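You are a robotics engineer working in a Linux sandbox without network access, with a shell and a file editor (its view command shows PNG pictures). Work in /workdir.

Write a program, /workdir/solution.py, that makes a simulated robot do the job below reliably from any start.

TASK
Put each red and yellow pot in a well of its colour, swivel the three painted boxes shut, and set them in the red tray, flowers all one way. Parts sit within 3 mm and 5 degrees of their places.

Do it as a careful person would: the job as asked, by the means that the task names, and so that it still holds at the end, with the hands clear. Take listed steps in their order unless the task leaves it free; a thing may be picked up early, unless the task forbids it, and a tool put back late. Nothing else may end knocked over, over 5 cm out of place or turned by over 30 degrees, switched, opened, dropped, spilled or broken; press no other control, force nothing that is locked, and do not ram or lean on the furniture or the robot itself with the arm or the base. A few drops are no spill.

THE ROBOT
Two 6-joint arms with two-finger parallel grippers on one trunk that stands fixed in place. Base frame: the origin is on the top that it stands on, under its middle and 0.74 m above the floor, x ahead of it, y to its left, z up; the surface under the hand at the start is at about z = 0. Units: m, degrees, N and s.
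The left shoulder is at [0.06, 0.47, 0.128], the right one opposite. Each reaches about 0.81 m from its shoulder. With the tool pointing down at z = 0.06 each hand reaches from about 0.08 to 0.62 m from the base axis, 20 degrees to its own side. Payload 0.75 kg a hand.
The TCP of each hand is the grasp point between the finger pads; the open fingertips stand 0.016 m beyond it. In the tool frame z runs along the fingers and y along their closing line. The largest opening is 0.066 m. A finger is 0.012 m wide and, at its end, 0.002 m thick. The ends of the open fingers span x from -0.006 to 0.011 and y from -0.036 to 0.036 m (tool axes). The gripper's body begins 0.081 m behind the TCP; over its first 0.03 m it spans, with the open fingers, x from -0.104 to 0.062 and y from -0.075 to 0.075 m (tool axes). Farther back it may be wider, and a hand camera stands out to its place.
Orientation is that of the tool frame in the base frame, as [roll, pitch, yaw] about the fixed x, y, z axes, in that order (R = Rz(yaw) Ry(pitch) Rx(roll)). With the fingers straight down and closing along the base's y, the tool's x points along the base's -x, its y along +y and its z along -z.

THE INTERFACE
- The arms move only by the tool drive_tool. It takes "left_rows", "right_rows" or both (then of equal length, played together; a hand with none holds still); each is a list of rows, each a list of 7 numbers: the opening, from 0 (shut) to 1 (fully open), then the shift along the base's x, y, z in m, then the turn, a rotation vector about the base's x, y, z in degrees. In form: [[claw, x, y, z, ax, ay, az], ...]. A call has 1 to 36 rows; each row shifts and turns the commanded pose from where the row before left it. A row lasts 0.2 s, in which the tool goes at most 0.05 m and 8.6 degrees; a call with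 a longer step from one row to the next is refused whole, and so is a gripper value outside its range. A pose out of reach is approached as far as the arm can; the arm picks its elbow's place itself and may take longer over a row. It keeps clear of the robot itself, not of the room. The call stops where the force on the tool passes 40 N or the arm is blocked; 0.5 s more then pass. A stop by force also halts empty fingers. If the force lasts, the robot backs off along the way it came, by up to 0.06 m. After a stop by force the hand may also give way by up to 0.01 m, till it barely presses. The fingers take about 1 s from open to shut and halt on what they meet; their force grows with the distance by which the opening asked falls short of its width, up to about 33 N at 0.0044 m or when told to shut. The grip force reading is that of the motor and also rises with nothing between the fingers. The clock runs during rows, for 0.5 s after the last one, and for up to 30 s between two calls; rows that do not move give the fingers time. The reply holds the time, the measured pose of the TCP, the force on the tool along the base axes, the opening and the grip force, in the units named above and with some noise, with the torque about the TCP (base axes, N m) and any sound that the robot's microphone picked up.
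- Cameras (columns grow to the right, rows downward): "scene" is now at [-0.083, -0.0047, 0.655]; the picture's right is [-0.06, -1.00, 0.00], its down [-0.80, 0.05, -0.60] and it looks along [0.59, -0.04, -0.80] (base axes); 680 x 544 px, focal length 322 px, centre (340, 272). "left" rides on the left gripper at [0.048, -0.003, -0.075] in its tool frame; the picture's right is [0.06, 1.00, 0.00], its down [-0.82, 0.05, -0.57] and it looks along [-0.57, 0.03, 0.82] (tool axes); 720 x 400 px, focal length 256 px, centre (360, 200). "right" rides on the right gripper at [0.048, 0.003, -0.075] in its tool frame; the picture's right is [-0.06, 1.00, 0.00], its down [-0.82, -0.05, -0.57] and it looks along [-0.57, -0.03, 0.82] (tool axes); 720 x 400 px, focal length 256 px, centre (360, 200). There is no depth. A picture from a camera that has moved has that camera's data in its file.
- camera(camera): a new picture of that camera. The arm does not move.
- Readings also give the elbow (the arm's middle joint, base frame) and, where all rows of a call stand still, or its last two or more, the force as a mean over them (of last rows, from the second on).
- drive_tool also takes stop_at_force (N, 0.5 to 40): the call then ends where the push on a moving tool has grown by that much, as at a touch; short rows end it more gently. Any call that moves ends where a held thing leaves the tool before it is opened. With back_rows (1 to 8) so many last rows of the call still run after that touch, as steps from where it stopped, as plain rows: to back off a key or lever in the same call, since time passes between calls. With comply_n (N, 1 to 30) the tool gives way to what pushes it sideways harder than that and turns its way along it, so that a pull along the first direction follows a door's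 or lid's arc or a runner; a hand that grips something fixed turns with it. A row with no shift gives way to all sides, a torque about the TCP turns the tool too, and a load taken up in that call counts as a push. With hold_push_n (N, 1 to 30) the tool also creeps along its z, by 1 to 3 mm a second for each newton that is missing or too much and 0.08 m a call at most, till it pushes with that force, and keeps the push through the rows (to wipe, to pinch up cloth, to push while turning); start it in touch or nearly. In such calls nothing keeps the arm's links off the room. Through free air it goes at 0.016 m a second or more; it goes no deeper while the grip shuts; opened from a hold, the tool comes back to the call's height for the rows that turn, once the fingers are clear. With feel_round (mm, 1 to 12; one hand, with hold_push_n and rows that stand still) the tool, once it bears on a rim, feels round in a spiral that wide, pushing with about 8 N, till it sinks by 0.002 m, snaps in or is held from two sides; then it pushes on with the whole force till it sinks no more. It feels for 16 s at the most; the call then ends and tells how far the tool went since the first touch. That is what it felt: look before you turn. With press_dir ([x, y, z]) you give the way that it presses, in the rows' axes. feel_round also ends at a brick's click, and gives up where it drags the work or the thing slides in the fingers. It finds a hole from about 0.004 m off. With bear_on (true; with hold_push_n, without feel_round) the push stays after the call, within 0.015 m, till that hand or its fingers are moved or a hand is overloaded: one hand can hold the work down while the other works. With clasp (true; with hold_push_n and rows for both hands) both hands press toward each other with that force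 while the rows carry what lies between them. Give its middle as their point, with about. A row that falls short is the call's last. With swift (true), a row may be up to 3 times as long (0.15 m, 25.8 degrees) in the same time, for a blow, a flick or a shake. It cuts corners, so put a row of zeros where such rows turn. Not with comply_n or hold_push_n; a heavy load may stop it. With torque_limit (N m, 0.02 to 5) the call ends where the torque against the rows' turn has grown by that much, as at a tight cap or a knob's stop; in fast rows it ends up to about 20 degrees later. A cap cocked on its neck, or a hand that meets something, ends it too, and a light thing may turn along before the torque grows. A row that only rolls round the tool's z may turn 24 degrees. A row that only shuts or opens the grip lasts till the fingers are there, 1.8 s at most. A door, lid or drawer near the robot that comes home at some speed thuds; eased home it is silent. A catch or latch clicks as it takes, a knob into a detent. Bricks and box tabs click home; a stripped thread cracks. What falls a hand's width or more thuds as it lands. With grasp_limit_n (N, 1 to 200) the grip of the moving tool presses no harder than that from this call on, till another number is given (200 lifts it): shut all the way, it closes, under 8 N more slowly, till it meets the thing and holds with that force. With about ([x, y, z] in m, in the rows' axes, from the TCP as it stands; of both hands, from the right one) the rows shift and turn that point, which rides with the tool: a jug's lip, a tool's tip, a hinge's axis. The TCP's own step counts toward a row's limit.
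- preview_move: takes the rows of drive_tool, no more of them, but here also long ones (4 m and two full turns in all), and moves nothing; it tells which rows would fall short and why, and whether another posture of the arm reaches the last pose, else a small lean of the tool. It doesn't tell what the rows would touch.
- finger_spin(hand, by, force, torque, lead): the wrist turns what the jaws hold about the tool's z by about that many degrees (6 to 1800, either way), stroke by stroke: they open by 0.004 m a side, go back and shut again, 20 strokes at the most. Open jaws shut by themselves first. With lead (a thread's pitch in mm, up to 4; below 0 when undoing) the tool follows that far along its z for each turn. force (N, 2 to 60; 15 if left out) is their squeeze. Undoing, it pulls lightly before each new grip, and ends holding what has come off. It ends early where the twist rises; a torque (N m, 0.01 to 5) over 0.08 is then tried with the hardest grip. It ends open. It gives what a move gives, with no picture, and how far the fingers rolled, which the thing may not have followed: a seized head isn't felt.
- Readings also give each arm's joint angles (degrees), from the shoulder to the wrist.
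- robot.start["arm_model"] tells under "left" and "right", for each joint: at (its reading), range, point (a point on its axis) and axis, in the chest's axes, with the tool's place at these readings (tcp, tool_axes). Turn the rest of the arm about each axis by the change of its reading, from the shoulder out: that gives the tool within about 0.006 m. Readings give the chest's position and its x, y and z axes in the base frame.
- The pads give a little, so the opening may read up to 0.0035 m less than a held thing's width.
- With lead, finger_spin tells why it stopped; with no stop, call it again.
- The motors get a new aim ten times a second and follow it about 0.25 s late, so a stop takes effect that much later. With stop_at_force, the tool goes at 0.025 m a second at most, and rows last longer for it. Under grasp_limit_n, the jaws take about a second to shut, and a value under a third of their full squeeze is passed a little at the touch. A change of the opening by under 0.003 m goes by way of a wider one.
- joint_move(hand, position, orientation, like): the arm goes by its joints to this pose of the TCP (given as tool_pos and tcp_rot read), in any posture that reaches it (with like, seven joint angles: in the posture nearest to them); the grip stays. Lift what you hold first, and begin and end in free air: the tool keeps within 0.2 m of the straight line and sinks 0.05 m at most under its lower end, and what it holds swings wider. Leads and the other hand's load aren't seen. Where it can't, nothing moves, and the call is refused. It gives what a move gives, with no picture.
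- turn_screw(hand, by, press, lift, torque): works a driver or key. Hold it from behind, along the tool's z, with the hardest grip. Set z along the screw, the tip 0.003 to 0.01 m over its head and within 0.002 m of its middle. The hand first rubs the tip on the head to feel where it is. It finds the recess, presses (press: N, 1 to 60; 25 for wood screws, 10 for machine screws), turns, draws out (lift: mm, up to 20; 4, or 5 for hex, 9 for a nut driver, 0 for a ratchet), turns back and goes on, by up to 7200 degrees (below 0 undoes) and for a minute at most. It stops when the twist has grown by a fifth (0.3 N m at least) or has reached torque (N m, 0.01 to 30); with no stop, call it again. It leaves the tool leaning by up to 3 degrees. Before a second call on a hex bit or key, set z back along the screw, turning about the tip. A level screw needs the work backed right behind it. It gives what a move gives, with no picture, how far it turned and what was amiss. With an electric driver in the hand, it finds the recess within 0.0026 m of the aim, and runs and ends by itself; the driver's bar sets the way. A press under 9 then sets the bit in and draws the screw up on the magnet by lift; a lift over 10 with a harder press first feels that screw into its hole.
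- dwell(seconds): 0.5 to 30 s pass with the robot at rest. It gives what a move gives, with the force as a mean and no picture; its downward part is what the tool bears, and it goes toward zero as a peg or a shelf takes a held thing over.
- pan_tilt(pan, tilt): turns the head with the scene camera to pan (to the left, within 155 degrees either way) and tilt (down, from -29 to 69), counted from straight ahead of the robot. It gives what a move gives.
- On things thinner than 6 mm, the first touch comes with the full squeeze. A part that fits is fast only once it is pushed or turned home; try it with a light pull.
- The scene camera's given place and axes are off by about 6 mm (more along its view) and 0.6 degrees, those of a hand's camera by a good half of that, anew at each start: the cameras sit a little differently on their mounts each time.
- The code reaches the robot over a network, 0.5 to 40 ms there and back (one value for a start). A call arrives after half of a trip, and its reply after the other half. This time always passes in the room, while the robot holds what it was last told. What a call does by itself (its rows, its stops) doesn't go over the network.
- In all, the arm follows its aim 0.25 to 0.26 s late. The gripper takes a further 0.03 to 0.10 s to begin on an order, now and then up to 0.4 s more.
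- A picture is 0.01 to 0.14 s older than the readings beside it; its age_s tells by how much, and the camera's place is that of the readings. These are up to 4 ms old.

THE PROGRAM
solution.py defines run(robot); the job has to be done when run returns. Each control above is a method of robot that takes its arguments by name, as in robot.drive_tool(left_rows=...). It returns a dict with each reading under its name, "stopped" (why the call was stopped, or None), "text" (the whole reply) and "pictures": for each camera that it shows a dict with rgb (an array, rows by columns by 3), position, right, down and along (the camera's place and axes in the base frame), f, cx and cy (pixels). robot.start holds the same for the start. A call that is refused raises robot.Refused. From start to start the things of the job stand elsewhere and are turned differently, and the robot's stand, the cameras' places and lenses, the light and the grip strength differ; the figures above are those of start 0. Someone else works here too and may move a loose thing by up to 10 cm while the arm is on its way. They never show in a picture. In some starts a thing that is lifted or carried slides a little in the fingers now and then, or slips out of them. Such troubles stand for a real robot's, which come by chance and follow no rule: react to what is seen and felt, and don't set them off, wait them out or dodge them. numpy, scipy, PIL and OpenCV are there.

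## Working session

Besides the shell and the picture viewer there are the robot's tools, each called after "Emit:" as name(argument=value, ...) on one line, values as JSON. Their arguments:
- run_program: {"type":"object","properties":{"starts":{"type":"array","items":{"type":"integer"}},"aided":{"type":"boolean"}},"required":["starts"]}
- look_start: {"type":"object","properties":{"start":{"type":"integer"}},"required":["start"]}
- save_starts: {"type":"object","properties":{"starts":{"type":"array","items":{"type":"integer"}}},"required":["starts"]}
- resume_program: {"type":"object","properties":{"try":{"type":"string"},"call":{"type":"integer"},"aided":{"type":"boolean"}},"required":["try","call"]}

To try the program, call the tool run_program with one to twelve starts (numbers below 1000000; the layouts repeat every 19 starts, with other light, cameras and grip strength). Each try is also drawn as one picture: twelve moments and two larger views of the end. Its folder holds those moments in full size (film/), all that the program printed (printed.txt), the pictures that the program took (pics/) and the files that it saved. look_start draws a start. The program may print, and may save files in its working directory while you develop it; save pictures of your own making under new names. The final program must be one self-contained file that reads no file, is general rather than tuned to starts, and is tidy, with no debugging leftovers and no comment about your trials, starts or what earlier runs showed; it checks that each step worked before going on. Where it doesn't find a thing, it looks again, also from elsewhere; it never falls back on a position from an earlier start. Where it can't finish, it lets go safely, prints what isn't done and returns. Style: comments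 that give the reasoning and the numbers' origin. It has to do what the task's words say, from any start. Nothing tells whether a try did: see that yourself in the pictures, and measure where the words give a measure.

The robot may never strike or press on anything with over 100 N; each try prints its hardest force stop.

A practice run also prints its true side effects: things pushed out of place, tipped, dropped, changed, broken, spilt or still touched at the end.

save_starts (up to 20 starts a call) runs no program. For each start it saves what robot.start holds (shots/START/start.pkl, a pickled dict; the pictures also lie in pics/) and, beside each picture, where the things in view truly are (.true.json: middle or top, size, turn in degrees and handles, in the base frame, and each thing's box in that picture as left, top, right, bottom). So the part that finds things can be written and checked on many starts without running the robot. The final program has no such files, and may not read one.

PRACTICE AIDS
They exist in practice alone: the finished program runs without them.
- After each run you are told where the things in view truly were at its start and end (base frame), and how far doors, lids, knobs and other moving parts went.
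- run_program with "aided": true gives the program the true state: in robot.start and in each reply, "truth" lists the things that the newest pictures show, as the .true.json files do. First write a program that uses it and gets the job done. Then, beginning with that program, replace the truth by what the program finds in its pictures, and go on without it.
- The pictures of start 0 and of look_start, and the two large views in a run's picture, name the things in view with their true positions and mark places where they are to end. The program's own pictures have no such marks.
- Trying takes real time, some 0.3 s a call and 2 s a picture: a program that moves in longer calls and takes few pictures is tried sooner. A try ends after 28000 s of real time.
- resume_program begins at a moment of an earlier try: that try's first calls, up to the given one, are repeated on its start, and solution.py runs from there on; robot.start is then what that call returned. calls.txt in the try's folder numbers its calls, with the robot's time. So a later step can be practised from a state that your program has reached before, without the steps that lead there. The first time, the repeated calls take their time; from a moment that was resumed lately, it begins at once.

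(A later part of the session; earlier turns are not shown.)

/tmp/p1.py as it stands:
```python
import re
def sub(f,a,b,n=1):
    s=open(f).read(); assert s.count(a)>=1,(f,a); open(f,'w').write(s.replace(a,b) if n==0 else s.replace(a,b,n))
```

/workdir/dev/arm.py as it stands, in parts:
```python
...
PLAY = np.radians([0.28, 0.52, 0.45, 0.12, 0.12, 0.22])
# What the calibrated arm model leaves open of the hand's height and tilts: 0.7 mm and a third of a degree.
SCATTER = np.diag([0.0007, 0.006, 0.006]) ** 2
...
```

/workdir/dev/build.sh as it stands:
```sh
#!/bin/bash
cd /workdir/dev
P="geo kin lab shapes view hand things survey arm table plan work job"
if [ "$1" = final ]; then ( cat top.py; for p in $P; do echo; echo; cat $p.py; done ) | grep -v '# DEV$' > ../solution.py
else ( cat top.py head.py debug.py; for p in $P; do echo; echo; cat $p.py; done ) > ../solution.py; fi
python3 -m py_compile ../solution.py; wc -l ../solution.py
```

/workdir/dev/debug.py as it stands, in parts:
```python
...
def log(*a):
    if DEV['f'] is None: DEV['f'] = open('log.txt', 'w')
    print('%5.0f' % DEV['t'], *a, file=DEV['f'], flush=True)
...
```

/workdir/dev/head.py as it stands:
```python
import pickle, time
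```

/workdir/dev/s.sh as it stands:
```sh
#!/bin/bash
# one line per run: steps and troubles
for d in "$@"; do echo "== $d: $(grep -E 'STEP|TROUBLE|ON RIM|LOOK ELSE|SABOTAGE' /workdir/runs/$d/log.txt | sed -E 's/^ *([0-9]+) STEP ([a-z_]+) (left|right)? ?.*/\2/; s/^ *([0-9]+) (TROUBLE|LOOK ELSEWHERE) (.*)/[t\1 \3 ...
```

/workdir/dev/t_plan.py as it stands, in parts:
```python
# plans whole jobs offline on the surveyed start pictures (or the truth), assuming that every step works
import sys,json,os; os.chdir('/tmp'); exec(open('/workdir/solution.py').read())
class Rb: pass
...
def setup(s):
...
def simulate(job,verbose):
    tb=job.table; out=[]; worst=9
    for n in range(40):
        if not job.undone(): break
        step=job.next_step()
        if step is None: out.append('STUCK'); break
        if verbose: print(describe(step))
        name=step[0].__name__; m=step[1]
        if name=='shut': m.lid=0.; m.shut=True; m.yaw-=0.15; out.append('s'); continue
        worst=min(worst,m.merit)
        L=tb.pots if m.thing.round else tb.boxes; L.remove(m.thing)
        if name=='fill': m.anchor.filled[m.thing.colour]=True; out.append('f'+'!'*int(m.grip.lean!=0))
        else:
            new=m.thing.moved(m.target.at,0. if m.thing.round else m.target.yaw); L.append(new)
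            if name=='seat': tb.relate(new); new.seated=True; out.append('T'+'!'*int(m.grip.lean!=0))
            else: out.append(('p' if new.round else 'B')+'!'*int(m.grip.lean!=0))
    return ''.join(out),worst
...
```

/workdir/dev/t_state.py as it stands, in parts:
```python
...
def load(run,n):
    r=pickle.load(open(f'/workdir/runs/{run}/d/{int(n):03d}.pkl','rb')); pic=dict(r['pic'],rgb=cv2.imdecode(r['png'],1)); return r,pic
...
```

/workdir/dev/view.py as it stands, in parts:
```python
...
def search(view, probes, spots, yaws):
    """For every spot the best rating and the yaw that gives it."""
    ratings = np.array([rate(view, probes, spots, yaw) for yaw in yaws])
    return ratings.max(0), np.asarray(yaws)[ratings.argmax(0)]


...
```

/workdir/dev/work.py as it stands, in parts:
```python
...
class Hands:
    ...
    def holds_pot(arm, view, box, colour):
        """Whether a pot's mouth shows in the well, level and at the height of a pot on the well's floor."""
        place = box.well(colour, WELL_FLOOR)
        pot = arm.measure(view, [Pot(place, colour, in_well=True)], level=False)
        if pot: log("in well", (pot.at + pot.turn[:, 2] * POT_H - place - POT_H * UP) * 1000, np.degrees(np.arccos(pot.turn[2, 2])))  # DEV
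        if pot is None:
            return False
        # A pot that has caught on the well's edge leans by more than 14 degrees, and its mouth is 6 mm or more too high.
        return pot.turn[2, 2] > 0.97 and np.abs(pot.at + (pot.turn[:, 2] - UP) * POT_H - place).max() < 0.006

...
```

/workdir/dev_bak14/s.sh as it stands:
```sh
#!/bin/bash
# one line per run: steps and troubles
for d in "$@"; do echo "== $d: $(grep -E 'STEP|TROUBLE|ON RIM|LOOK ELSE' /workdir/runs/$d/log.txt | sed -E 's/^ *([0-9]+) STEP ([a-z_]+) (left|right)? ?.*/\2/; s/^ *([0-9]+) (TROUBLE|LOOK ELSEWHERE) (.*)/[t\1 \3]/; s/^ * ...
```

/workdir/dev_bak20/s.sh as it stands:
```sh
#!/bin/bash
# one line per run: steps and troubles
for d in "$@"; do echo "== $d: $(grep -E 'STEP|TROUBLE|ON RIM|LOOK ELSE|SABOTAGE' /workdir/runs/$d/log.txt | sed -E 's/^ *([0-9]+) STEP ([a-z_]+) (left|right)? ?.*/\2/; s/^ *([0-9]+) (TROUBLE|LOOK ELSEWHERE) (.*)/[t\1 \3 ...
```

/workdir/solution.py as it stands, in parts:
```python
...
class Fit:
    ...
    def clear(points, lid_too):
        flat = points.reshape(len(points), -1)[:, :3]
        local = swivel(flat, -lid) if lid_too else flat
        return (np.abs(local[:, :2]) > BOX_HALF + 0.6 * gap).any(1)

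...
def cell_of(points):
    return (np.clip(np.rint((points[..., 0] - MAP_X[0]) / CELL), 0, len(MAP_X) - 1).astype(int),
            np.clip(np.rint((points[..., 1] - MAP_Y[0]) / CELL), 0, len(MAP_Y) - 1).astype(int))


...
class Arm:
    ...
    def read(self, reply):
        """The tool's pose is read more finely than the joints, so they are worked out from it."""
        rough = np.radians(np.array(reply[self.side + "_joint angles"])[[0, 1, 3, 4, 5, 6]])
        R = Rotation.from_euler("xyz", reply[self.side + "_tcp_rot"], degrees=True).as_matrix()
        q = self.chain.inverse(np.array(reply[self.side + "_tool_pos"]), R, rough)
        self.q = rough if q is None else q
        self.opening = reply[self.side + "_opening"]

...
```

```bash
cd /workdir/dev; python3 - <<'EOF'
exec(open('/tmp/p1.py').read())
sub('work.py','# A pot that has caught on the well\'s edge leans by more than 14 degrees, and its mouth is 6 mm or more too high.','# A pot that has caught on the well\'s edge leans by over 14 degrees, or its mouth is over 6 mm too high.')
sub('t_plan.py',"        if name=='shut':","        if name=='look_over':\n            for b in tb.boxes: b.confirmed=True\n            continue\n        if name=='shut':")
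sub('t_plan.py',"exec(open('/workdir/solution.py').read())","exec(open(os.environ.get('SOL','/workdir/solution.py')).read())")
EOF
./build.sh; (cd ../dev_bak20; cat head.py debug.py; for p in kin lab shapes view hand things survey arm table plan work job; do echo; cat $p.py; done) > /tmp/old.py
S="0 1 2 3 4 5 6 7 8 9 10 11 12 13 14 15 16 17 18"; SOL=/tmp/old.py python3 t_plan.py $S > /tmp/pa.txt & python3 t_plan.py $S > /tmp/pb.txt; wait; paste /tmp/pa.txt /tmp/pb.txt | awk '{printf "%s %s %-22s %.2f %s | %-22s %.2f %s\n",$1,$2,$3,$4,$5,$8,$9,$10}'
```

```text
2295 ../solution.py
0 6 fff!ff!f!sssTT!BT      0.87 8s | fff!ff!f!sssTT!BT      0.87 8s
1 6 fffff!f!ssBsTTBT       1.04 9s | fffff!f!ssBsTTBT       1.04 9s
2 6 fffff!f!sssTTT         1.02 4s | fffff!f!sssTTT         1.02 6s
3 6 fff!f!f!STUCK          1.42 2s | fff!f!f!STUCK          1.42 2s
4 6 Bffffff!sssTTBT        1.02 9s | Bffffff!sssTTBT        1.02 10s
5 6 ffff!f!pfssBsTTBT      1.02 7s | ffff!f!pfssBsTTBT      1.02 7s
6 6 fff!f!f!p!fssBsTTT     0.49 4s | fff!f!f!p!fssBsTTT     0.49 4s
7 6 ffff!f!f!sssTTT        0.96 3s | ffff!f!f!sssTTT        0.96 3s
8 6 Bfffff!fsssTTBT        1.02 9s | Bfffff!fsssTTBT        1.02 9s
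9 6 B!ffff!f!f!sssTTT!     0.82 4s | B!ffff!f!f!sssTTT!     0.82 4s
10 6 ffff!f!f!sBssTTT       0.99 4s | ffff!f!f!sBssTTT       0.99 4s
11 6 fffff!pfssBsTTT!       0.77 5s | fffff!pfssBsTTT!       0.77 5s
12 6 f!f!ff!f!f!ssB!sTTT    0.90 3s | f!f!ff!f!f!ssB!sTTT    0.90 3s
13 6 ffff!f!p!fssBsT!TT     1.00 6s | ffff!f!p!fssBsT!TT     1.00 4s
14 6 fffffpfsssTTT!         0.62 4s | fffffpfsssTTT!         0.62 4s
15 6 fffff!fssBsTTT!        0.47 4s | fffff!fssBsTTT!        0.47 4s
16 6 ffffff!sBsBsTTT        0.91 4s | ffffff!sBsBsTTT        0.91 5s
17 6 ffff!f!f!ssB!sTTT      0.77 4s | ffff!f!f!ssB!sTTT      0.77 4s
18 6 fff!f!f!pfssBsTTT      1.03 3s | fff!f!f!pfssBsTTT      1.03 3s
```

```bash
cd /workdir/dev; python3 - <<'EOF'
import sys; sys.argv=['x']; __name__='t'
exec(open('/workdir/dev/t_plan.py').read())
job=setup(3); tb=job.table
print([(p.name,np.round(p.at[:2]*1000),round(float(tb.clear[0][cell_of(p.at)])*1000)) for p in tb.pots])
EOF
tail -3 ../solution.py
```

```text
[('yellow pot', array([491., 111.]), 40), ('red pot', array([ 381., -271.]), 117), ('yellow pot', array([469.,  38.]), 67), ('red pot', array([472., -57.]), 58), ('yellow pot', array([142.,  50.]), 394), ('red pot', array([ 217., -153.]), 227)]
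    job.work()
    undone = ["%d %s" % item for item in job.undone()]
    print("Not done: " + "; ".join(undone) if undone else "Done.")
```

Emit:
run_program(starts=[1000,1001,1002,1003,1004,1005,1006,1007,1008,1009,1010,1011], aided=false)

```text
start 1000: the program ran to its end; ended at 603 s after 293 calls; force stops 0; side effects: none; picture: runs/021_start1000/film.png
truly, at the start (base frame, m): red gift tray middle [0.329, 0.022, 0.008], turned -85.0 degrees; painted pine box middle [0.153, 0.19, 0.013], turned 11.0 degrees; yellow pot middle [0.454, -0.135, 0.009], turned 40.0 degrees; red pot middle [0.159, 0.1, 0.009], turned 129.0 degrees; painted pine box middle [0.378, 0.265, 0.013], turned 139.0 degrees; yellow pot middle [0.451, -0.043, 0.009], turned 152.0 degrees; red pot middle [0.189, -0.125, 0.009], turned -168.0 degrees; painted pine box middle [0.618, -0.23, 0.013], turned 139.0 degrees; yellow pot middle [0.445, -0.292, 0.009], turned 18.0 degrees; red pot middle [0.169, -0.338, 0.009], turned -34.0 degrees; painted swivel lid middle [0.443, 0.206, 0.03], turned to 130.0 degrees (shut 0.0, open 135.0); gift set leaflet middle [0.615, 0.143, 0.133], turned -95.0 degrees; painted swivel lid middle [0.066, 0.176, 0.03], turned to 130.0 degrees (shut 0.0, open 135.0); brass top nut middle [0.298, -0.38, 0.023], turned -90.0 degrees; green bead middle [0.293, -0.455, 0.028], turned -90.0 degrees
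truly, at the end (base frame, m): red gift tray middle [0.329, 0.022, 0.008], turned -85.0 degrees; painted pine box middle [0.322, 0.09, 0.017], turned -175.0 degrees; painted pine box middle [0.328, 0.022, 0.017], turned -175.0 degrees; painted pine box middle [0.335, -0.044, 0.017], turned -175.0 degrees; green bead middle [0.293, -0.455, 0.028], turned -90.0 degrees; red bead middle [0.293, -0.535, 0.02], turned -90.0 degrees; brass top nut middle [0.298, -0.38, 0.023], turned -90.0 degrees; short lamp arm middle [0.388, -0.465, 0.012], turned -88.0 degrees; long lamp arm middle [0.463, -0.475, 0.012], turned -88.0 degrees; marble lamp base middle [0.338, -0.7, 0.084], turned -90.0 degrees; painted swivel lid middle [0.322, 0.09, 0.034], turned to 0.0 degrees (shut 0.0, open 135.0)
truly, parts that move: painted swivel lid turns from 0 (shut) to 135 (open) degrees: 130 at the start, 130 to 130 on the way, 130 at the end; painted swivel lid turns from 0 (shut) to 135 (open) degrees: 130 at the start, 130 to 130 on the way, 130 at the end; painted swivel lid turns from 0 (shut) to 135 (open) degrees: 130 at the start, -0 to 130.7 on the way, 0 at the end; painted swivel lid turns from 0 (shut) to 135 (open) degrees: 130 at the start, 130 to 130 on the way, 130 at the end; painted swivel lid turns from 0 (shut) to 135 (open) degrees: 130 at the start, 130 to 130 on the way, 130 at the end; painted swivel lid turns from 0 (shut) to 135 (open) degrees: 130.1 at the start, 130.1 to 130.1 on the way, 130.1 at the end; painted swivel lid turns from 0 (shut) to 135 (open) degrees: 130 at the start, 130 to 130 on the way, 130 at the end; painted swivel lid turns from 0 (shut) to 135 (open) degrees: 130 at the start, 130 to 130 on the way, 130 at the end
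Done.

start 1001: the program ran to its end; ended at 523 s after 299 calls; force stops 0; side effects: none; picture: runs/021_start1001/film.png
truly, at the start (base frame, m): red gift tray middle [0.367, 0.008, 0.008], turned -134.0 degrees; painted pine box middle [0.351, 0.274, 0.013], turned -165.0 degrees; yellow pot middle [0.199, -0.073, 0.009], turned 82.0 degrees; red pot middle [0.198, 0.033, 0.009], turned -113.0 degrees; painted pine box middle [0.172, 0.246, 0.013], turned -52.0 degrees; yellow pot middle [0.242, -0.243, 0.009], turned 36.0 degrees; red pot middle [0.217, -0.172, 0.009], turned 27.0 degrees; painted pine box middle [0.432, -0.226, 0.013], turned 56.0 degrees; yellow pot middle [0.317, -0.317, 0.009], turned 0.0 degrees; red pot middle [0.097, -0.258, 0.009], turned -59.0 degrees; short lamp arm middle [0.388, -0.515, 0.012], turned -88.0 degrees; green bead middle [0.293, -0.505, 0.028], turned -90.0 degrees; long lamp arm middle [0.463, -0.525, 0.012], turned -88.0 degrees; brass top nut middle [0.298, -0.43, 0.023], turned -90.0 degrees; red bead middle [0.293, -0.585, 0.02], turned -90.0 degrees; painted swivel lid middle [0.38, -0.297, 0.03], turned to 130.0 degrees (shut 0.0, open 135.0)
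truly, at the end (base frame, m): red gift tray middle [0.367, 0.009, 0.008], turned -134.0 degrees; painted pine box middle [0.414, 0.057, 0.017], turned -44.0 degrees; painted pine box middle [0.367, 0.008, 0.017], turned -44.0 degrees; painted pine box middle [0.32, -0.039, 0.017], turned -44.0 degrees; green bead middle [0.293, -0.505, 0.028], turned -90.0 degrees; brass top nut middle [0.298, -0.43, 0.023], turned -90.0 degrees; red bead middle [0.293, -0.585, 0.02], turned -90.0 degrees; short lamp arm middle [0.388, -0.515, 0.012], turned -88.0 degrees; long lamp arm middle [0.463, -0.525, 0.012], turned -88.0 degrees; marble lamp base middle [0.338, -0.75, 0.084], turned -90.0 degrees
truly, parts that move: painted swivel lid turns from 0 (shut) to 135 (open) degrees: 130 at the start, -0 to 130.1 on the way, -0 at the end; painted swivel lid turns from 0 (shut) to 135 (open) degrees: 130 at the start, 130 to 130 on the way, 130 at the end; painted swivel lid turns from 0 (shut) to 135 (open) degrees: 130 at the start, 130 to 130 on the way, 130 at the end; painted swivel lid turns from 0 (shut) to 135 (open) degrees: 130 at the start, 130 to 130 on the way, 130 at the end; painted swivel lid turns from 0 (shut) to 135 (open) degrees: 130 at the start, 130 to 130 on the way, 130 at the end; painted swivel lid turns from 0 (shut) to 135 (open) degrees: 130 at the start, 130 to 130 on the way, 130 at the end; painted swivel lid turns from 0 (shut) to 135 (open) degrees: 130 at the start, 130 to 130 on the way, 130 at the end; painted swivel lid turns from 0 (shut) to 135 (open) degrees: 130.1 at the start, 130.1 to 130.1 on the way, 130.1 at the end
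Setback: the box is not where it was
Done.

start 1002: the program ran to its end; ended at 467 s after 257 calls; force stops 0; side effects: none; picture: runs/021_start1002/film.png
truly, at the start (base frame, m): red gift tray middle [0.354, 0.074, 0.008], turned -177.0 degrees; painted pine box middle [0.313, 0.4, 0.013], turned -145.0 degrees; yellow pot middle [0.349, -0.242, 0.009], turned -94.0 degrees; red pot middle [0.473, -0.196, 0.009], turned -129.0 degrees; painted pine box middle [0.289, 0.284, 0.013], turned 161.0 degrees; yellow pot middle [0.185, 0.181, 0.009], turned 143.0 degrees; red pot middle [0.15, -0.03, 0.009], turned -31.0 degrees; painted pine box middle [0.175, -0.139, 0.013], turned 71.0 degrees; yellow pot middle [0.176, 0.064, 0.009], turned 42.0 degrees; red pot middle [0.184, -0.272, 0.009], turned -57.0 degrees; painted swivel lid middle [0.371, 0.253, 0.03], turned to 130.0 degrees (shut 0.0, open 135.0); painted swivel lid middle [0.143, -0.222, 0.03], turned to 130.0 degrees (shut 0.0, open 135.0); gift set leaflet middle [0.628, 0.071, 0.133], turned -90.0 degrees; painted swivel lid middle [0.387, 0.448, 0.03], turned to 130.0 degrees (shut 0.0, open 135.0); brass top nut middle [0.298, -0.38, 0.023], turned -90.0 degrees; green bead middle [0.293, -0.455, 0.028], turned -90.0 degrees
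truly, at the end (base frame, m): red gift tray middle [0.355, 0.075, 0.008], turned -177.0 degrees; painted pine box middle [0.422, 0.079, 0.017], turned 93.0 degrees; painted pine box middle [0.355, 0.074, 0.017], turned 93.0 degrees; painted pine box middle [0.286, 0.072, 0.017], turned 93.0 degrees; green bead middle [0.293, -0.455, 0.028], turned -90.0 degrees; red bead middle [0.293, -0.535, 0.02], turned -90.0 degrees; brass top nut middle [0.298, -0.38, 0.023], turned -90.0 degrees; short lamp arm middle [0.388, -0.465, 0.012], turned -88.0 degrees; long lamp arm middle [0.463, -0.475, 0.012], turned -88.0 degrees; marble lamp base middle [0.338, -0.7, 0.084], turned -90.0 degrees
truly, parts that move: painted swivel lid turns from 0 (shut) to 135 (open) degrees: 130 at the start, 130 to 130 on the way, 130 at the end; painted swivel lid turns from 0 (shut) to 135 (open) degrees: 130 at the start, -0 to 130 on the way, -0 at the end; painted swivel lid turns from 0 (shut) to 135 (open) degrees: 130 at the start, 130 to 130 on the way, 130 at the end; painted swivel lid turns from 0 (shut) to 135 (open) degrees: 130 at the start, -0 to 130 on the way, -0 at the end; painted swivel lid turns from 0 (shut) to 135 (open) degrees: 130 at the start, 130 to 130 on the way, 130 at the end; painted swivel lid turns from 0 (shut) to 135 (open) degrees: 130 at the start, 130 to 130 on the way, 130 at the end; painted swivel lid turns from 0 (shut) to 135 (open) degrees: -0 at the start, -0 to -0 on the way, 0 at the end; painted swivel lid turns from 0 (shut) to 135 (open) degrees: -0 at the start, -0 to -0 on the way, -0 at the end
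Setback: the red pot is not where it was
Done.

start 1003: the program ran to its end; ended at 497 s after 271 calls; force stops 0; side effects: none; picture: runs/021_start1003/film.png
truly, at the start (base frame, m): red gift tray middle [0.329, 0.08, 0.008], turned 176.0 degrees; painted pine box middle [0.102, 0.276, 0.013], turned -18.0 degrees; yellow pot middle [0.08, 0.161, 0.009], turned -154.0 degrees; red pot middle [0.322, 0.199, 0.009], turned 99.0 degrees; painted pine box middle [0.259, 0.318, 0.013], turned -109.0 degrees; yellow pot middle [0.29, -0.086, 0.009], turned 101.0 degrees; red pot middle [0.204, -0.09, 0.009], turned -54.0 degrees; painted pine box middle [0.332, -0.177, 0.013], turned 98.0 degrees; yellow pot middle [0.244, -0.186, 0.009], turned -124.0 degrees; red pot middle [0.072, -0.063, 0.009], turned -149.0 degrees; long lamp arm middle [0.413, -0.425, 0.012], turned -88.0 degrees; short lamp arm middle [0.338, -0.415, 0.012], turned -88.0 degrees; gift set leaflet middle [0.559, 0.187, 0.133], turned -91.0 degrees; painted swivel lid middle [0.29, 0.401, 0.03], turned to 130.0 degrees (shut 0.0, open 135.0); red bead middle [0.243, -0.485, 0.02], turned -90.0 degrees; green bead middle [0.243, -0.405, 0.028], turned -90.0 degrees
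truly, at the end (base frame, m): red gift tray middle [0.328, 0.081, 0.008], turned 176.0 degrees; painted pine box middle [0.328, 0.081, 0.017], turned -94.0 degrees; painted pine box middle [0.396, 0.076, 0.017], turned -94.0 degrees; painted pine box middle [0.26, 0.087, 0.017], turned -94.0 degrees; red bead middle [0.243, -0.485, 0.02], turned -90.0 degrees; green bead middle [0.243, -0.405, 0.028], turned -90.0 degrees; short lamp arm middle [0.338, -0.415, 0.012], turned -88.0 degrees; brass top nut middle [0.248, -0.33, 0.023], turned -90.0 degrees; marble lamp base middle [0.288, -0.65, 0.084], turned -90.0 degrees; long lamp arm middle [0.413, -0.425, 0.012], turned -88.0 degrees; lamp tree leaflet middle [0.585, -0.65, 0.133], turned -90.0 degrees; painted swivel lid middle [0.26, 0.087, 0.034], turned to 0.0 degrees (shut 0.0, open 135.0)
truly, parts that move: painted swivel lid turns from 0 (shut) to 135 (open) degrees: 130 at the start, -0 to 130 on the way, 0 at the end; painted swivel lid turns from 0 (shut) to 135 (open) degrees: 130 at the start, 130 to 130 on the way, 130 at the end; painted swivel lid turns from 0 (shut) to 135 (open) degrees: 130 at the start, 130 to 130 on the way, 130 at the end; painted swivel lid turns from 0 (shut) to 135 (open) degrees: 130 at the start, 130 to 130 on the way, 130 at the end; painted swivel lid turns from 0 (shut) to 135 (open) degrees: 130 at the start, 130 to 130 on the way, 130 at the end; painted swivel lid turns from 0 (shut) to 135 (open) degrees: -0 at the start, -0 to -0 on the way, 0 at the end; painted swivel lid turns from 0 (shut) to 135 (open) degrees: 4.9 at the start, 4.9 to 4.9 on the way, 4.9 at the end; painted swivel lid turns from 0 (shut) to 135 (open) degrees: -0 at the start, -0 to -0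 on the way, -0 at the end
Done.

start 1004: the program ran to its end; ended at 508 s after 295 calls; force stops 0; side effects: none; picture: runs/021_start1004/film.png
truly, at the start (base frame, m): red gift tray middle [0.346, 0.064, 0.008], turned -92.0 degrees; painted pine box middle [0.258, 0.306, 0.013], turned -13.0 degrees; yellow pot middle [0.468, -0.111, 0.009], turned 109.0 degrees; red pot middle [0.24, 0.031, 0.009], turned -93.0 degrees; painted pine box middle [0.434, 0.29, 0.013], turned -161.0 degrees; yellow pot middle [0.141, 0.084, 0.009], turned -47.0 degrees; red pot middle [0.265, -0.286, 0.009], turned 155.0 degrees; painted pine box middle [0.374, -0.155, 0.013], turned 116.0 degrees; yellow pot middle [0.215, -0.032, 0.009], turned 15.0 degrees; red pot middle [0.277, -0.104, 0.009], turned -169.0 degrees; painted swivel lid middle [0.411, -0.236, 0.03], turned to 130.0 degrees (shut 0.0, open 135.0); painted swivel lid middle [0.518, 0.317, 0.03], turned to 130.0 degrees (shut 0.0, open 135.0); painted swivel lid middle [0.173, 0.328, 0.03], turned to 130.0 degrees (shut 0.0, open 135.0); gift set leaflet middle [0.622, 0.026, 0.133], turned -87.0 degrees; brass top nut middle [0.298, -0.43, 0.023], turned -90.0 degrees; green bead middle [0.293, -0.505, 0.028], turned -90.0 degrees
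truly, at the end (base frame, m): red gift tray middle [0.345, 0.059, 0.008], turned -92.0 degrees; painted pine box middle [0.347, 0.128, 0.017], turned 178.0 degrees; painted pine box middle [0.345, 0.059, 0.017], turned 179.0 degrees; painted pine box middle [0.344, -0.008, 0.017], turned 178.0 degrees; green bead middle [0.293, -0.505, 0.028], turned -90.0 degrees; brass top nut middle [0.298, -0.43, 0.023], turned -90.0 degrees; red bead middle [0.293, -0.585, 0.02], turned -90.0 degrees; short lamp arm middle [0.388, -0.515, 0.012], turned -88.0 degrees; long lamp arm middle [0.463, -0.525, 0.012], turned -88.0 degrees; marble lamp base middle [0.338, -0.75, 0.084], turned -90.0 degrees; painted swivel lid middle [0.347, 0.128, 0.034], turned to 0.0 degrees (shut 0.0, open 135.0)
truly, parts that move: painted swivel lid turns from 0 (shut) to 135 (open) degrees: 130 at the start, 130 to 130 on the way, 130 at the end; painted swivel lid turns from 0 (shut) to 135 (open) degrees: 130 at the start, 130 to 130 on the way, 130 at the end; painted swivel lid turns from 0 (shut) to 135 (open) degrees: 130 at the start, 130 to 130 on the way, 130 at the end; painted swivel lid turns from 0 (shut) to 135 (open) degrees: 130 at the start, 0 to 130 on the way, 0 at the end; painted swivel lid turns from 0 (shut) to 135 (open) degrees: 130 at the start, 130 to 130 on the way, 130 at the end; painted swivel lid turns from 0 (shut) to 135 (open) degrees: 130 at the start, 130 to 130 on the way, 130 at the end; painted swivel lid turns from 0 (shut) to 135 (open) degrees: 129.9 at the start, 129.9 to 129.9 on the way, 129.9 at the end; painted swivel lid turns from 0 (shut) to 135 (open) degrees: -0 at the start, -0 to -0 on the way, -0 at the end
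Done.

start 1005: the program ran to its end; ended at 529 s after 299 calls; force stops 0; side effects: none; picture: runs/021_start1005/film.png
truly, at the start (base frame, m): red gift tray middle [0.39, 0.184, 0.008], turned -75.0 degrees; painted pine box middle [0.227, 0.449, 0.013], turned 127.0 degrees; yellow pot middle [0.214, 0.09, 0.009], turned -62.0 degrees; red pot middle [0.416, -0.07, 0.009], turned 60.0 degrees; painted pine box middle [0.453, 0.414, 0.013], turned 64.0 degrees; yellow pot middle [0.401, 0.026, 0.009], turned 176.0 degrees; red pot middle [0.088, -0.036, 0.009], turned 107.0 degrees; painted pine box middle [0.259, -0.039, 0.013], turned 103.0 degrees; yellow pot middle [0.374, -0.258, 0.009], turned 50.0 degrees; red pot middle [0.296, -0.19, 0.009], turned 161.0 degrees; painted swivel lid middle [0.276, -0.125, 0.03], turned to 130.0 degrees (shut 0.0, open 135.0); gift set leaflet middle [0.607, 0.032, 0.133], turned -94.0 degrees; painted swivel lid middle [0.278, 0.377, 0.03], turned to 130.0 degrees (shut 0.0, open 135.0); painted swivel lid middle [0.412, 0.335, 0.03], turned to 130.0 degrees (shut 0.0, open 135.0); brass top nut middle [0.298, -0.33, 0.023], turned -90.0 degrees; green bead middle [0.293, -0.405, 0.028], turned -90.0 degrees
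truly, at the end (base frame, m): red gift tray middle [0.392, 0.183, 0.008], turned -76.0 degrees; painted pine box middle [0.409, 0.116, 0.017], turned 14.0 degrees; painted pine box middle [0.393, 0.182, 0.017], turned 14.0 degrees; painted pine box middle [0.376, 0.248, 0.017], turned 15.0 degrees; green bead middle [0.293, -0.405, 0.028], turned -90.0 degrees; red bead middle [0.293, -0.485, 0.02], turned -90.0 degrees; brass top nut middle [0.298, -0.33, 0.023], turned -90.0 degrees; short lamp arm middle [0.388, -0.415, 0.012], turned -88.0 degrees; marble lamp base middle [0.338, -0.65, 0.084], turned -90.0 degrees; long lamp arm middle [0.463, -0.425, 0.012], turned -88.0 degrees; painted swivel lid middle [0.376, 0.248, 0.034], turned to 0.0 degrees (shut 0.0, open 135.0); painted swivel lid middle [0.393, 0.182, 0.034], turned to 0.0 degrees (shut 0.0, open 135.0); lamp tree leaflet middle [0.635, -0.65, 0.133], turned -90.0 degrees
truly, parts that move: painted swivel lid turns from 0 (shut) to 135 (open) degrees: 130 at the start, 130 to 130 on the way, 130 at the end; painted swivel lid turns from 0 (shut) to 135 (open) degrees: 130 at the start, 130 to 130 on the way, 130 at the end; painted swivel lid turns from 0 (shut) to 135 (open) degrees: 130 at the start, 130 to 130 on the way, 130 at the end; painted swivel lid turns from 0 (shut) to 135 (open) degrees: 130 at the start, 0 to 130 on the way, 0 at the end; painted swivel lid turns from 0 (shut) to 135 (open) degrees: 130 at the start, 130 to 130 on the way, 130 at the end; painted swivel lid turns from 0 (shut) to 135 (open) degrees: 129.9 at the start, 129.9 to 129.9 on the way, 129.9 at the end; painted swivel lid turns from 0 (shut) to 135 (open) degrees: -0 at the start, -0 to -0 on the way,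 -0 at the end; painted swivel lid turns from 0 (shut) to 135 (open) degrees: -0 at the start, -0 to -0 on the way, 0 at the end
Done.

start 1006: the program ran to its end; ended at 538 s after 305 calls; force stops 0; side effects: none; picture: runs/021_start1006/film.png
truly, at the start (base frame, m): red gift tray middle [0.19, 0.031, 0.008], turned 61.0 degrees; painted pine box middle [0.18, 0.226, 0.013], turned -47.0 degrees; yellow pot middle [0.153, -0.253, 0.009], turned -133.0 degrees; red pot middle [0.275, -0.254, 0.009], turned -119.0 degrees; painted pine box middle [0.33, 0.325, 0.013], turned 93.0 degrees; yellow pot middle [0.227, -0.154, 0.009], turned -12.0 degrees; red pot middle [0.405, 0.052, 0.009], turned 92.0 degrees; painted pine box middle [0.358, -0.159, 0.013], turned 105.0 degrees; yellow pot middle [0.094, -0.211, 0.009], turned 167.0 degrees; red pot middle [0.354, -0.379, 0.009], turned -141.0 degrees; painted swivel lid middle [0.378, -0.245, 0.03], turned to 130.0 degrees (shut 0.0, open 135.0); painted swivel lid middle [0.331, 0.236, 0.03], turned to 130.0 degrees (shut 0.0, open 135.0); gift set leaflet middle [0.568, -0.079, 0.133], turned -87.0 degrees; brass top nut middle [0.248, -0.43, 0.023], turned -90.0 degrees; painted swivel lid middle [0.122, 0.292, 0.03], turned to 130.0 degrees (shut 0.0, open 135.0); short lamp arm middle [0.338, -0.515, 0.012], turned -88.0 degrees
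truly, at the end (base frame, m): red gift tray middle [0.19, 0.031, 0.008], turned 62.0 degrees; painted pine box middle [0.222, 0.091, 0.017], turned 153.0 degrees; painted pine box middle [0.19, 0.03, 0.017], turned 152.0 degrees; painted pine box middle [0.158, -0.028, 0.017], turned 152.0 degrees; green bead middle [0.243, -0.505, 0.028], turned -90.0 degrees; brass top nut middle [0.248, -0.43, 0.023], turned -90.0 degrees; red bead middle [0.243, -0.585, 0.02], turned -90.0 degrees; short lamp arm middle [0.338, -0.515, 0.012], turned -88.0 degrees; long lamp arm middle [0.413, -0.525, 0.012], turned -88.0 degrees; marble lamp base middle [0.288, -0.75, 0.084], turned -90.0 degrees; painted swivel lid middle [0.222, 0.091, 0.034], turned to 0.1 degrees (shut 0.0, open 135.0)
truly, parts that move: painted swivel lid turns from 0 (shut) to 135 (open) degrees: 130 at the start, 130 to 130 on the way, 130 at the end; painted swivel lid turns from 0 (shut) to 135 (open) degrees: 130 at the start, 130 to 130 on the way, 130 at the end; painted swivel lid turns from 0 (shut) to 135 (open) degrees: 130 at the start, 130 to 130 on the way, 130 at the end; painted swivel lid turns from 0 (shut) to 135 (open) degrees: 130 at the start, 0.1 to 130 on the way, 0.1 at the end; painted swivel lid turns from 0 (shut) to 135 (open) degrees: 130 at the start, 130 to 130 on the way, 130 at the end; painted swivel lid turns from 0 (shut) to 135 (open) degrees: 129.1 at the start, 129.1 to 129.1 on the way, 129.1 at the end; painted swivel lid turns from 0 (shut) to 135 (open) degrees: -0 at the start, -0 to -0 on the way, -0 at the end; painted swivel lid turns from 0 (shut) to 135 (open) degrees: 130 at the start, 130 to 130 on the way, 130 at the end
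Setback: the box is not where it was
Done.

start 1007: the program ran to its end; ended at 513 s after 289 calls; force stops 0; side effects: none; picture: runs/021_start1007/film.png
truly, at the start (base frame, m): red gift tray middle [0.321, -0.085, 0.008], turned -119.0 degrees; painted pine box middle [0.268, 0.161, 0.013], turned -129.0 degrees; yellow pot middle [0.116, 0.043, 0.009], turned 46.0 degrees; red pot middle [0.508, -0.279, 0.009], turned -60.0 degrees; painted pine box middle [0.476, 0.278, 0.013], turned -54.0 degrees; yellow pot middle [0.136, -0.166, 0.009], turned 91.0 degrees; red pot middle [0.478, -0.083, 0.009], turned 12.0 degrees; painted pine box middle [0.423, -0.309, 0.013], turned -97.0 degrees; yellow pot middle [0.199, -0.25, 0.009], turned 159.0 degrees; red pot middle [0.342, -0.299, 0.009], turned -63.0 degrees; painted swivel lid middle [0.326, 0.228, 0.03], turned to 130.0 degrees (shut 0.0, open 135.0); painted swivel lid middle [0.436, -0.222, 0.03], turned to 130.0 degrees (shut 0.0, open 135.0); painted swivel lid middle [0.426, 0.352, 0.03], turned to 130.0 degrees (shut 0.0, open 135.0); gift set leaflet middle [0.621, -0.008, 0.133], turned -89.0 degrees; brass top nut middle [0.298, -0.43, 0.023], turned -90.0 degrees; green bead middle [0.293, -0.505, 0.028], turned -90.0 degrees
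truly, at the end (base frame, m): red gift tray middle [0.262, -0.006, 0.008], turned -141.0 degrees; painted pine box middle [0.315, 0.036, 0.017], turned -52.0 degrees; painted pine box middle [0.262, -0.006, 0.017], turned -51.0 degrees; painted pine box middle [0.21, -0.047, 0.017], turned -52.0 degrees; green bead middle [0.293, -0.505, 0.028], turned -90.0 degrees; brass top nut middle [0.298, -0.43, 0.023], turned -90.0 degrees; red bead middle [0.293, -0.585, 0.02], turned -90.0 degrees; short lamp arm middle [0.388, -0.515, 0.012], turned -88.0 degrees; long lamp arm middle [0.463, -0.525, 0.012], turned -88.0 degrees; marble lamp base middle [0.338, -0.75, 0.084], turned -90.0 degrees
truly, parts that move: painted swivel lid turns from 0 (shut) to 135 (open) degrees: 130 at the start, 130 to 130 on the way, 130 at the end; painted swivel lid turns from 0 (shut) to 135 (open) degrees: 130 at the start, 130 to 130 on the way, 130 at the end; painted swivel lid turns from 0 (shut) to 135 (open) degrees: 130 at the start, 130 to 130 on the way, 130 at the end; painted swivel lid turns from 0 (shut) to 135 (open) degrees: 130 at the start, -0 to 130 on the way, -0 at the end; painted swivel lid turns from 0 (shut) to 135 (open) degrees: 130 at the start, -0 to 130 on the way, -0 at the end; painted swivel lid turns from 0 (shut) to 135 (open) degrees: 130 at the start, 130 to 130 on the way, 130 at the end; painted swivel lid turns from 0 (shut) to 135 (open) degrees: 4.3 at the start, 4.3 to 4.3 on the way, 4.3 at the end; painted swivel lid turns from 0 (shut) to 135 (open) degrees: -0 at the start, -0 to -0 on the way, -0 at the end
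Setback: the tray is not where it was
Done.

start 1008: the program ran to its end; ended at 504 s after 281 calls; force stops 0; side effects: none; picture: runs/021_start1008/film.png
truly, at the start (base frame, m): red gift tray middle [0.35, 0.225, 0.008], turned -91.0 degrees; painted pine box middle [0.084, 0.176, 0.013], turned -71.0 degrees; yellow pot middle [0.11, -0.266, 0.009], turned 53.0 degrees; red pot middle [0.372, -0.001, 0.009], turned 60.0 degrees; painted pine box middle [0.208, 0.329, 0.013], turned -118.0 degrees; yellow pot middle [0.2, 0.123, 0.009], turned -24.0 degrees; red pot middle [0.148, -0.008, 0.009], turned -137.0 degrees; painted pine box middle [0.377, -0.23, 0.013], turned 155.0 degrees; yellow pot middle [0.177, -0.113, 0.009], turned 99.0 degrees; red pot middle [0.275, -0.158, 0.009], turned -102.0 degrees; gift set leaflet middle [0.559, 0.141, 0.133], turned -91.0 degrees; painted swivel lid middle [0.456, -0.269, 0.03], turned to 130.0 degrees (shut 0.0, open 135.0); painted swivel lid middle [0.252, 0.406, 0.03], turned to 130.0 degrees (shut 0.0, open 135.0); painted swivel lid middle [0.058, 0.26, 0.03], turned to 130.0 degrees (shut 0.0, open 135.0); brass top nut middle [0.248, -0.33, 0.023], turned -90.0 degrees; green bead middle [0.243, -0.405, 0.028], turned -90.0 degrees
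truly, at the end (base frame, m): red gift tray middle [0.349, 0.226, 0.008], turned -91.0 degrees; painted pine box middle [0.35, 0.226, 0.017], turned -1.0 degrees; painted pine box middle [0.35, 0.293, 0.017], turned -1.0 degrees; painted pine box middle [0.349, 0.158, 0.017], turned 0.0 degrees; red bead middle [0.243, -0.485, 0.02], turned -90.0 degrees; green bead middle [0.243, -0.405, 0.028], turned -90.0 degrees; short lamp arm middle [0.338, -0.415, 0.012], turned -88.0 degrees; brass top nut middle [0.248, -0.33, 0.023], turned -90.0 degrees; long lamp arm middle [0.413, -0.425, 0.012], turned -88.0 degrees; painted swivel lid middle [0.35, 0.294, 0.034], turned to 0.2 degrees (shut 0.0, open 135.0); marble lamp base middle [0.288, -0.65, 0.084], turned -90.0 degrees; painted swivel lid middle [0.35, 0.226, 0.034], turned to 0.0 degrees (shut 0.0, open 135.0); lamp tree leaflet middle [0.585, -0.65, 0.133], turned -90.0 degrees; painted swivel lid middle [0.349, 0.158, 0.034], turned to 0.1 degrees (shut 0.0, open 135.0)
truly, parts that move: painted swivel lid turns from 0 (shut) to 135 (open) degrees: 130 at the start, 130 to 130 on the way, 130 at the end; painted swivel lid turns from 0 (shut) to 135 (open) degrees: 130 at the start, 130 to 130.1 on the way, 130.1 at the end; painted swivel lid turns from 0 (shut) to 135 (open) degrees: 130 at the start, 130 to 130 on the way, 130 at the end; painted swivel lid turns from 0 (shut) to 135 (open) degrees: 130 at the start, 130 to 130.1 on the way, 130.1 at the end; painted swivel lid turns from 0 (shut) to 135 (open) degrees: 130.1 at the start, 130.1 to 130.1 on the way, 130.1 at the end; painted swivel lid turns from 0 (shut) to 135 (open) degrees: 0 at the start, 0 to 0 on the way, 0 at the end; painted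 swivel lid turns from 0 (shut) to 135 (open) degrees: 0.2 at the start, 0.2 to 0.2 on the way, 0.2 at the end; painted swivel lid turns from 0 (shut) to 135 (open) degrees: 130 at the start, 130 to 130 on the way, 130 at the end
Done.

start 1009: the program ran to its end; ended at 515 s after 281 calls; force stops 0; side effects: none; picture: runs/021_start1009/film.png
truly, at the start (base frame, m): red gift tray middle [0.307, 0.034, 0.008], turned -89.0 degrees; painted pine box middle [0.179, 0.211, 0.013], turned -92.0 degrees; yellow pot middle [0.227, -0.363, 0.009], turned -24.0 degrees; red pot middle [0.313, -0.132, 0.009], turned -106.0 degrees; painted pine box middle [0.489, 0.29, 0.013], turned -135.0 degrees; yellow pot middle [0.185, -0.02, 0.009], turned 177.0 degrees; red pot middle [0.413, -0.021, 0.009], turned 57.0 degrees; painted pine box middle [0.158, -0.284, 0.013], turned 6.0 degrees; yellow pot middle [0.089, -0.089, 0.009], turned 69.0 degrees; red pot middle [0.374, -0.315, 0.009], turned 28.0 degrees; gift set leaflet middle [0.559, -0.011, 0.133], turned -89.0 degrees; painted swivel lid middle [0.185, 0.3, 0.03], turned to 130.0 degrees (shut 0.0, open 135.0); painted swivel lid middle [0.07, -0.29, 0.03], turned to 130.0 degrees (shut 0.0, open 135.0); brass top nut middle [0.248, -0.43, 0.023], turned -90.0 degrees; painted swivel lid middle [0.553, 0.351, 0.03], turned to 130.0 degrees (shut 0.0, open 135.0); green bead middle [0.243, -0.505, 0.028], turned -90.0 degrees
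truly, at the end (base frame, m): red gift tray middle [0.306, 0.034, 0.008], turned -89.0 degrees; painted pine box middle [0.305, 0.035, 0.017], turned 1.0 degrees; painted pine box middle [0.305, 0.102, 0.017], turned 1.0 degrees; painted pine box middle [0.306, -0.034, 0.017], turned 1.0 degrees; green bead middle [0.243, -0.505, 0.028], turned -90.0 degrees; brass top nut middle [0.248, -0.43, 0.023], turned -90.0 degrees; short lamp arm middle [0.338, -0.515, 0.012], turned -88.0 degrees; red bead middle [0.243, -0.585, 0.02], turned -90.0 degrees; long lamp arm middle [0.413, -0.525, 0.012], turned -88.0 degrees; marble lamp base middle [0.288, -0.75, 0.084], turned -90.0 degrees; painted swivel lid middle [0.305, 0.102, 0.034], turned to 0.0 degrees (shut 0.0, open 135.0)
truly, parts that move: painted swivel lid turns from 0 (shut) to 135 (open) degrees: 130 at the start, 130 to 130 on the way, 130 at the end; painted swivel lid turns from 0 (shut) to 135 (open) degrees: 130 at the start, 130 to 130 on the way, 130 at the end; painted swivel lid turns from 0 (shut) to 135 (open) degrees: 130 at the start, 130 to 130 on the way, 130 at the end; painted swivel lid turns from 0 (shut) to 135 (open) degrees: 130 at the start, 0 to 130 on the way, 0 at the end; painted swivel lid turns from 0 (shut) to 135 (open) degrees: 130 at the start, 130 to 130 on the way, 130 at the end; painted swivel lid turns from 0 (shut) to 135 (open) degrees: -0 at the start, -0 to -0 on the way, -0 at the end; painted swivel lid turns from 0 (shut) to 135 (open) degrees: -0 at the start, -0 to -0 on the way, -0 at the end; painted swivel lid turns from 0 (shut) to 135 (open) degrees: 130 at the start, 130 to 130 on the way, 130 at the end
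Done.

start 1010: the program ran to its end; ended at 475 s after 266 calls; force stops 0; side effects: none; picture: runs/021_start1010/film.png
truly, at the start (base frame, m): red gift tray middle [0.322, 0.072, 0.008], turned -79.0 degrees; painted pine box middle [0.142, 0.178, 0.013], turned 20.0 degrees; yellow pot middle [0.491, 0.111, 0.009], turned -1.0 degrees; red pot middle [0.381, -0.271, 0.009], turned -11.0 degrees; painted pine box middle [0.338, 0.307, 0.013], turned 89.0 degrees; yellow pot middle [0.469, 0.039, 0.009], turned -31.0 degrees; red pot middle [0.472, -0.056, 0.009], turned -58.0 degrees; painted pine box middle [0.124, -0.148, 0.013], turned 55.0 degrees; yellow pot middle [0.142, 0.05, 0.009], turned -96.0 degrees; red pot middle [0.217, -0.153, 0.009], turned -128.0 degrees; painted swivel lid middle [0.334, 0.218, 0.03], turned to 130.0 degrees (shut 0.0, open 135.0); gift set leaflet middle [0.633, 0.063, 0.133], turned -91.0 degrees; painted swivel lid middle [0.072, -0.219, 0.03], turned to 130.0 degrees (shut 0.0, open 135.0); painted swivel lid middle [0.058, 0.15, 0.03], turned to 130.0 degrees (shut 0.0, open 135.0); brass top nut middle [0.298, -0.38, 0.023], turned -90.0 degrees
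truly, at the end (base frame, m): red gift tray middle [0.322, 0.072, 0.008], turned -79.0 degrees; painted pine box middle [0.323, 0.071, 0.017], turned 11.0 degrees; painted pine box middle [0.31, 0.138, 0.017], turned 11.0 degrees; painted pine box middle [0.336, 0.005, 0.017], turned 11.0 degrees; green bead middle [0.293, -0.455, 0.028], turned -90.0 degrees; red bead middle [0.293, -0.535, 0.02], turned -90.0 degrees; brass top nut middle [0.298, -0.38, 0.023], turned -90.0 degrees; short lamp arm middle [0.388, -0.465, 0.012], turned -88.0 degrees; long lamp arm middle [0.463, -0.475, 0.012], turned -88.0 degrees; marble lamp base middle [0.338, -0.7, 0.084], turned -90.0 degrees; painted swivel lid middle [0.31, 0.138, 0.034], turned to 0.0 degrees (shut 0.0, open 135.0)
truly, parts that move: painted swivel lid turns from 0 (shut) to 135 (open) degrees: 130 at the start, 130 to 130 on the way, 130 at the end; painted swivel lid turns from 0 (shut) to 135 (open) degrees: 130 at the start, 130 to 130 on the way, 130 at the end; painted swivel lid turns from 0 (shut) to 135 (open) degrees: 130 at the start, 130 to 130 on the way, 130 at the end; painted swivel lid turns from 0 (shut) to 135 (open) degrees: 130 at the start, 0 to 130 on the way, 0 at the end; painted swivel lid turns from 0 (shut) to 135 (open) degrees: 129.9 at the start, 129.9 to 129.9 on the way, 129.9 at the end; painted swivel lid turns from 0 (shut) to 135 (open) degrees: 130.1 at the start, 130.1 to 130.1 on the way, 130.1 at the end; painted swivel lid turns from 0 (shut) to 135 (open) degrees: 130.1 at the start, 130.1 to 130.1 on the way, 130.1 at the end; painted swivel lid turns from 0 (shut) to 135 (open) degrees: -0 at the start, -0 to -0 on the way, 0 at the end
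Done.

start 1011: the program ran to its end; ended at 731 s after 367 calls; force stops 0; side effects: none; picture: runs/021_start1011/film.png
truly, at the start (base frame, m): red gift tray middle [0.377, 0.123, 0.008], turned 180.0 degrees; painted pine box middle [0.215, -0.001, 0.013], turned 175.0 degrees; yellow pot middle [0.08, -0.091, 0.009], turned -46.0 degrees; red pot middle [0.216, 0.09, 0.009], turned 61.0 degrees; painted pine box middle [0.434, 0.344, 0.013], turned -34.0 degrees; yellow pot middle [0.311, 0.004, 0.009], turned 142.0 degrees; red pot middle [0.458, -0.277, 0.009], turned 110.0 degrees; painted pine box middle [0.423, -0.171, 0.013], turned -8.0 degrees; yellow pot middle [0.191, -0.272, 0.009], turned 161.0 degrees; red pot middle [0.446, 0.011, 0.009], turned -36.0 degrees; painted swivel lid middle [0.336, -0.156, 0.03], turned to 130.0 degrees (shut 0.0, open 135.0); painted swivel lid middle [0.362, 0.396, 0.03], turned to 130.0 degrees (shut 0.0, open 135.0); painted swivel lid middle [0.303, -0.01, 0.03], turned to 130.0 degrees (shut 0.0, open 135.0); gift set leaflet middle [0.635, 0.07, 0.133], turned -90.0 degrees; brass top nut middle [0.298, -0.38, 0.023], turned -90.0 degrees; green bead middle [0.293, -0.455, 0.028], turned -90.0 degrees
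truly, at the end (base frame, m): red gift tray middle [0.377, 0.123, 0.008], turned 180.0 degrees; painted pine box middle [0.377, 0.122, 0.017], turned 90.0 degrees; painted pine box middle [0.444, 0.123, 0.017], turned 90.0 degrees; painted pine box middle [0.309, 0.123, 0.017], turned 90.0 degrees; green bead middle [0.293, -0.455, 0.028], turned -90.0 degrees; red bead middle [0.293, -0.535, 0.02], turned -90.0 degrees; brass top nut middle [0.298, -0.38, 0.023], turned -90.0 degrees; short lamp arm middle [0.388, -0.465, 0.012], turned -88.0 degrees; long lamp arm middle [0.463, -0.475, 0.012], turned -88.0 degrees; marble lamp base middle [0.338, -0.7, 0.084], turned -90.0 degrees; painted swivel lid middle [0.309, 0.123, 0.034], turned to 0.1 degrees (shut 0.0, open 135.0); painted swivel lid middle [0.377, 0.122, 0.034], turned to 0.0 degrees (shut 0.0, open 135.0)
truly, parts that move: painted swivel lid turns from 0 (shut) to 135 (open) degrees: 130 at the start, 130 to 130 on the way, 130 at the end; painted swivel lid turns from 0 (shut) to 135 (open) degrees: 130 at the start, 130 to 130 on the way, 130 at the end; painted swivel lid turns from 0 (shut) to 135 (open) degrees: 130 at the start, 130 to 130 on the way, 130 at the end; painted swivel lid turns from 0 (shut) to 135 (open) degrees: 130 at the start, 0 to 130 on the way, 0 at the end; painted swivel lid turns from 0 (shut) to 135 (open) degrees: 130 at the start, 130 to 130 on the way, 130 at the end; painted swivel lid turns from 0 (shut) to 135 (open) degrees: 130.1 at the start, 130.1 to 130.1 on the way, 130.1 at the end; painted swivel lid turns from 0 (shut) to 135 (open) degrees: 130 at the start, 130 to 130 on the way, 130 at the end; painted swivel lid turns from 0 (shut) to 135 (open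) degrees: 130 at the start, 130 to 130 on the way, 130 at the end
Setback: the tray is not where it was
Done.
```

```bash
cd /workdir/dev; cat > verify.py <<'EOF'
# one row per run: the three boxes just before shutting, and the last look at the tray
import sys,re,cv2,pickle,numpy as np
rows=[]
for run in sys.argv[1:]:
    L=open(f'/workdir/runs/{run}/log.txt').read().split('\n'); ns=[]; last=None
    for i,l in enumerate(L):
        if 'STEP shut' in l or 'STEP look_over' in l:
            m=next((re.search(r'fit #(\d+) \S+ share \S+ n \d+ \[(.*)\]',x) for x in L[i+1:] if 'fit #' in x),None)
            if 'look_over' in l: last=int(m[1])
            elif float(m[2].split()[3])>100: ns.append(int(m[1]))
    ims=[cv2.resize(cv2.imdecode(pickle.load(open(f'/workdir/runs/{run}/d/{n:03d}.pkl','rb'))['png'],1)[:270,140:580,::-1],(264,162),interpolation=cv2.INTER_AREA) for n in (ns*3)[:0]+ns[-3:]+[last]]
    while len(ims)<4: ims.insert(0,np.zeros_like(ims[0]))
    r=np.ascontiguousarray(np.hstack(ims)[:,:,:]); cv2.putText(r,run[9:],(2,14),0,0.5,(255,255,255)); rows.append(r)
if len(rows)%2: rows.append(np.zeros_like(rows[0]))
h=len(rows)//2; cv2.imwrite('/workdir/v/a.png',np.hstack([np.vstack(rows[:h]),np.vstack(rows[h:])]))
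EOF
cd ../runs; python3 ../dev/verify.py 021*; ../dev/s.sh 021* | sed 's/calibrate/c/g; s/look_over/lo/g'
```

```text
== 021_start1000: c c fill fill fill fill fill fill shut shut carry_aside shut seat RIM456 RIM466 RIM475 lo seat lo seat lo 
== 021_start1001: c c fill fill fill fill fill carry_aside fill shut shut [t280 the box is not where it was ] shut carry_aside shut seat lo seat RIM436 lo seat RIM494 lo 
== 021_start1002: c c fill fill fill fill fill carry_aside [t194 the red pot is not where it was ] carry_aside fill shut shut shut seat lo seat lo seat lo 
== 021_start1003: c c fill fill fill fill fill fill shut shut carry_aside shut seat lo seat lo seat lo 
== 021_start1004: c c fill fill fill fill fill fill shut carry_aside shut carry_aside shut seat lo seat RIM435 lo seat lo 
== 021_start1005: c c fill fill fill fill fill fill shut shut carry_aside shut seat lo seat lo seat RIM501 lo 
== 021_start1006: c [t13 the box is not where it was ] c c fill fill fill fill fill carry_aside fill shut carry_aside shut shut seat lo seat lo seat lo 
== 021_start1007: c c fill fill fill fill fill fill shut shut shut seat [t349 the tray is not where it was ] seat lo seat lo seat RIM485 lo 
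== 021_start1008: c c fill fill fill fill fill fill shut shut carry_aside shut seat lo seat lo carry_aside seat lo 
== 021_start1009: c c fill fill fill fill fill fill shut shut carry_aside shut seat lo seat lo seat RIM484 lo 
== 021_start1010: c c fill fill fill fill fill fill shut shut shut seat lo seat lo seat RIM446 lo 
== 021_start1011: c c hunt hunt hunt hunt hunt hunt hunt hunt fill fill fill fill fill [t295 [(np.int64(1), 'yellow pot(s) not in a well'), (3, 'lid(s) not s look_into look_into look_into hunt hunt carry_aside fill shut shut shut seat lo seat lo carry_aside seat [t655 the tray is not where it was ] lo seat lo 
```

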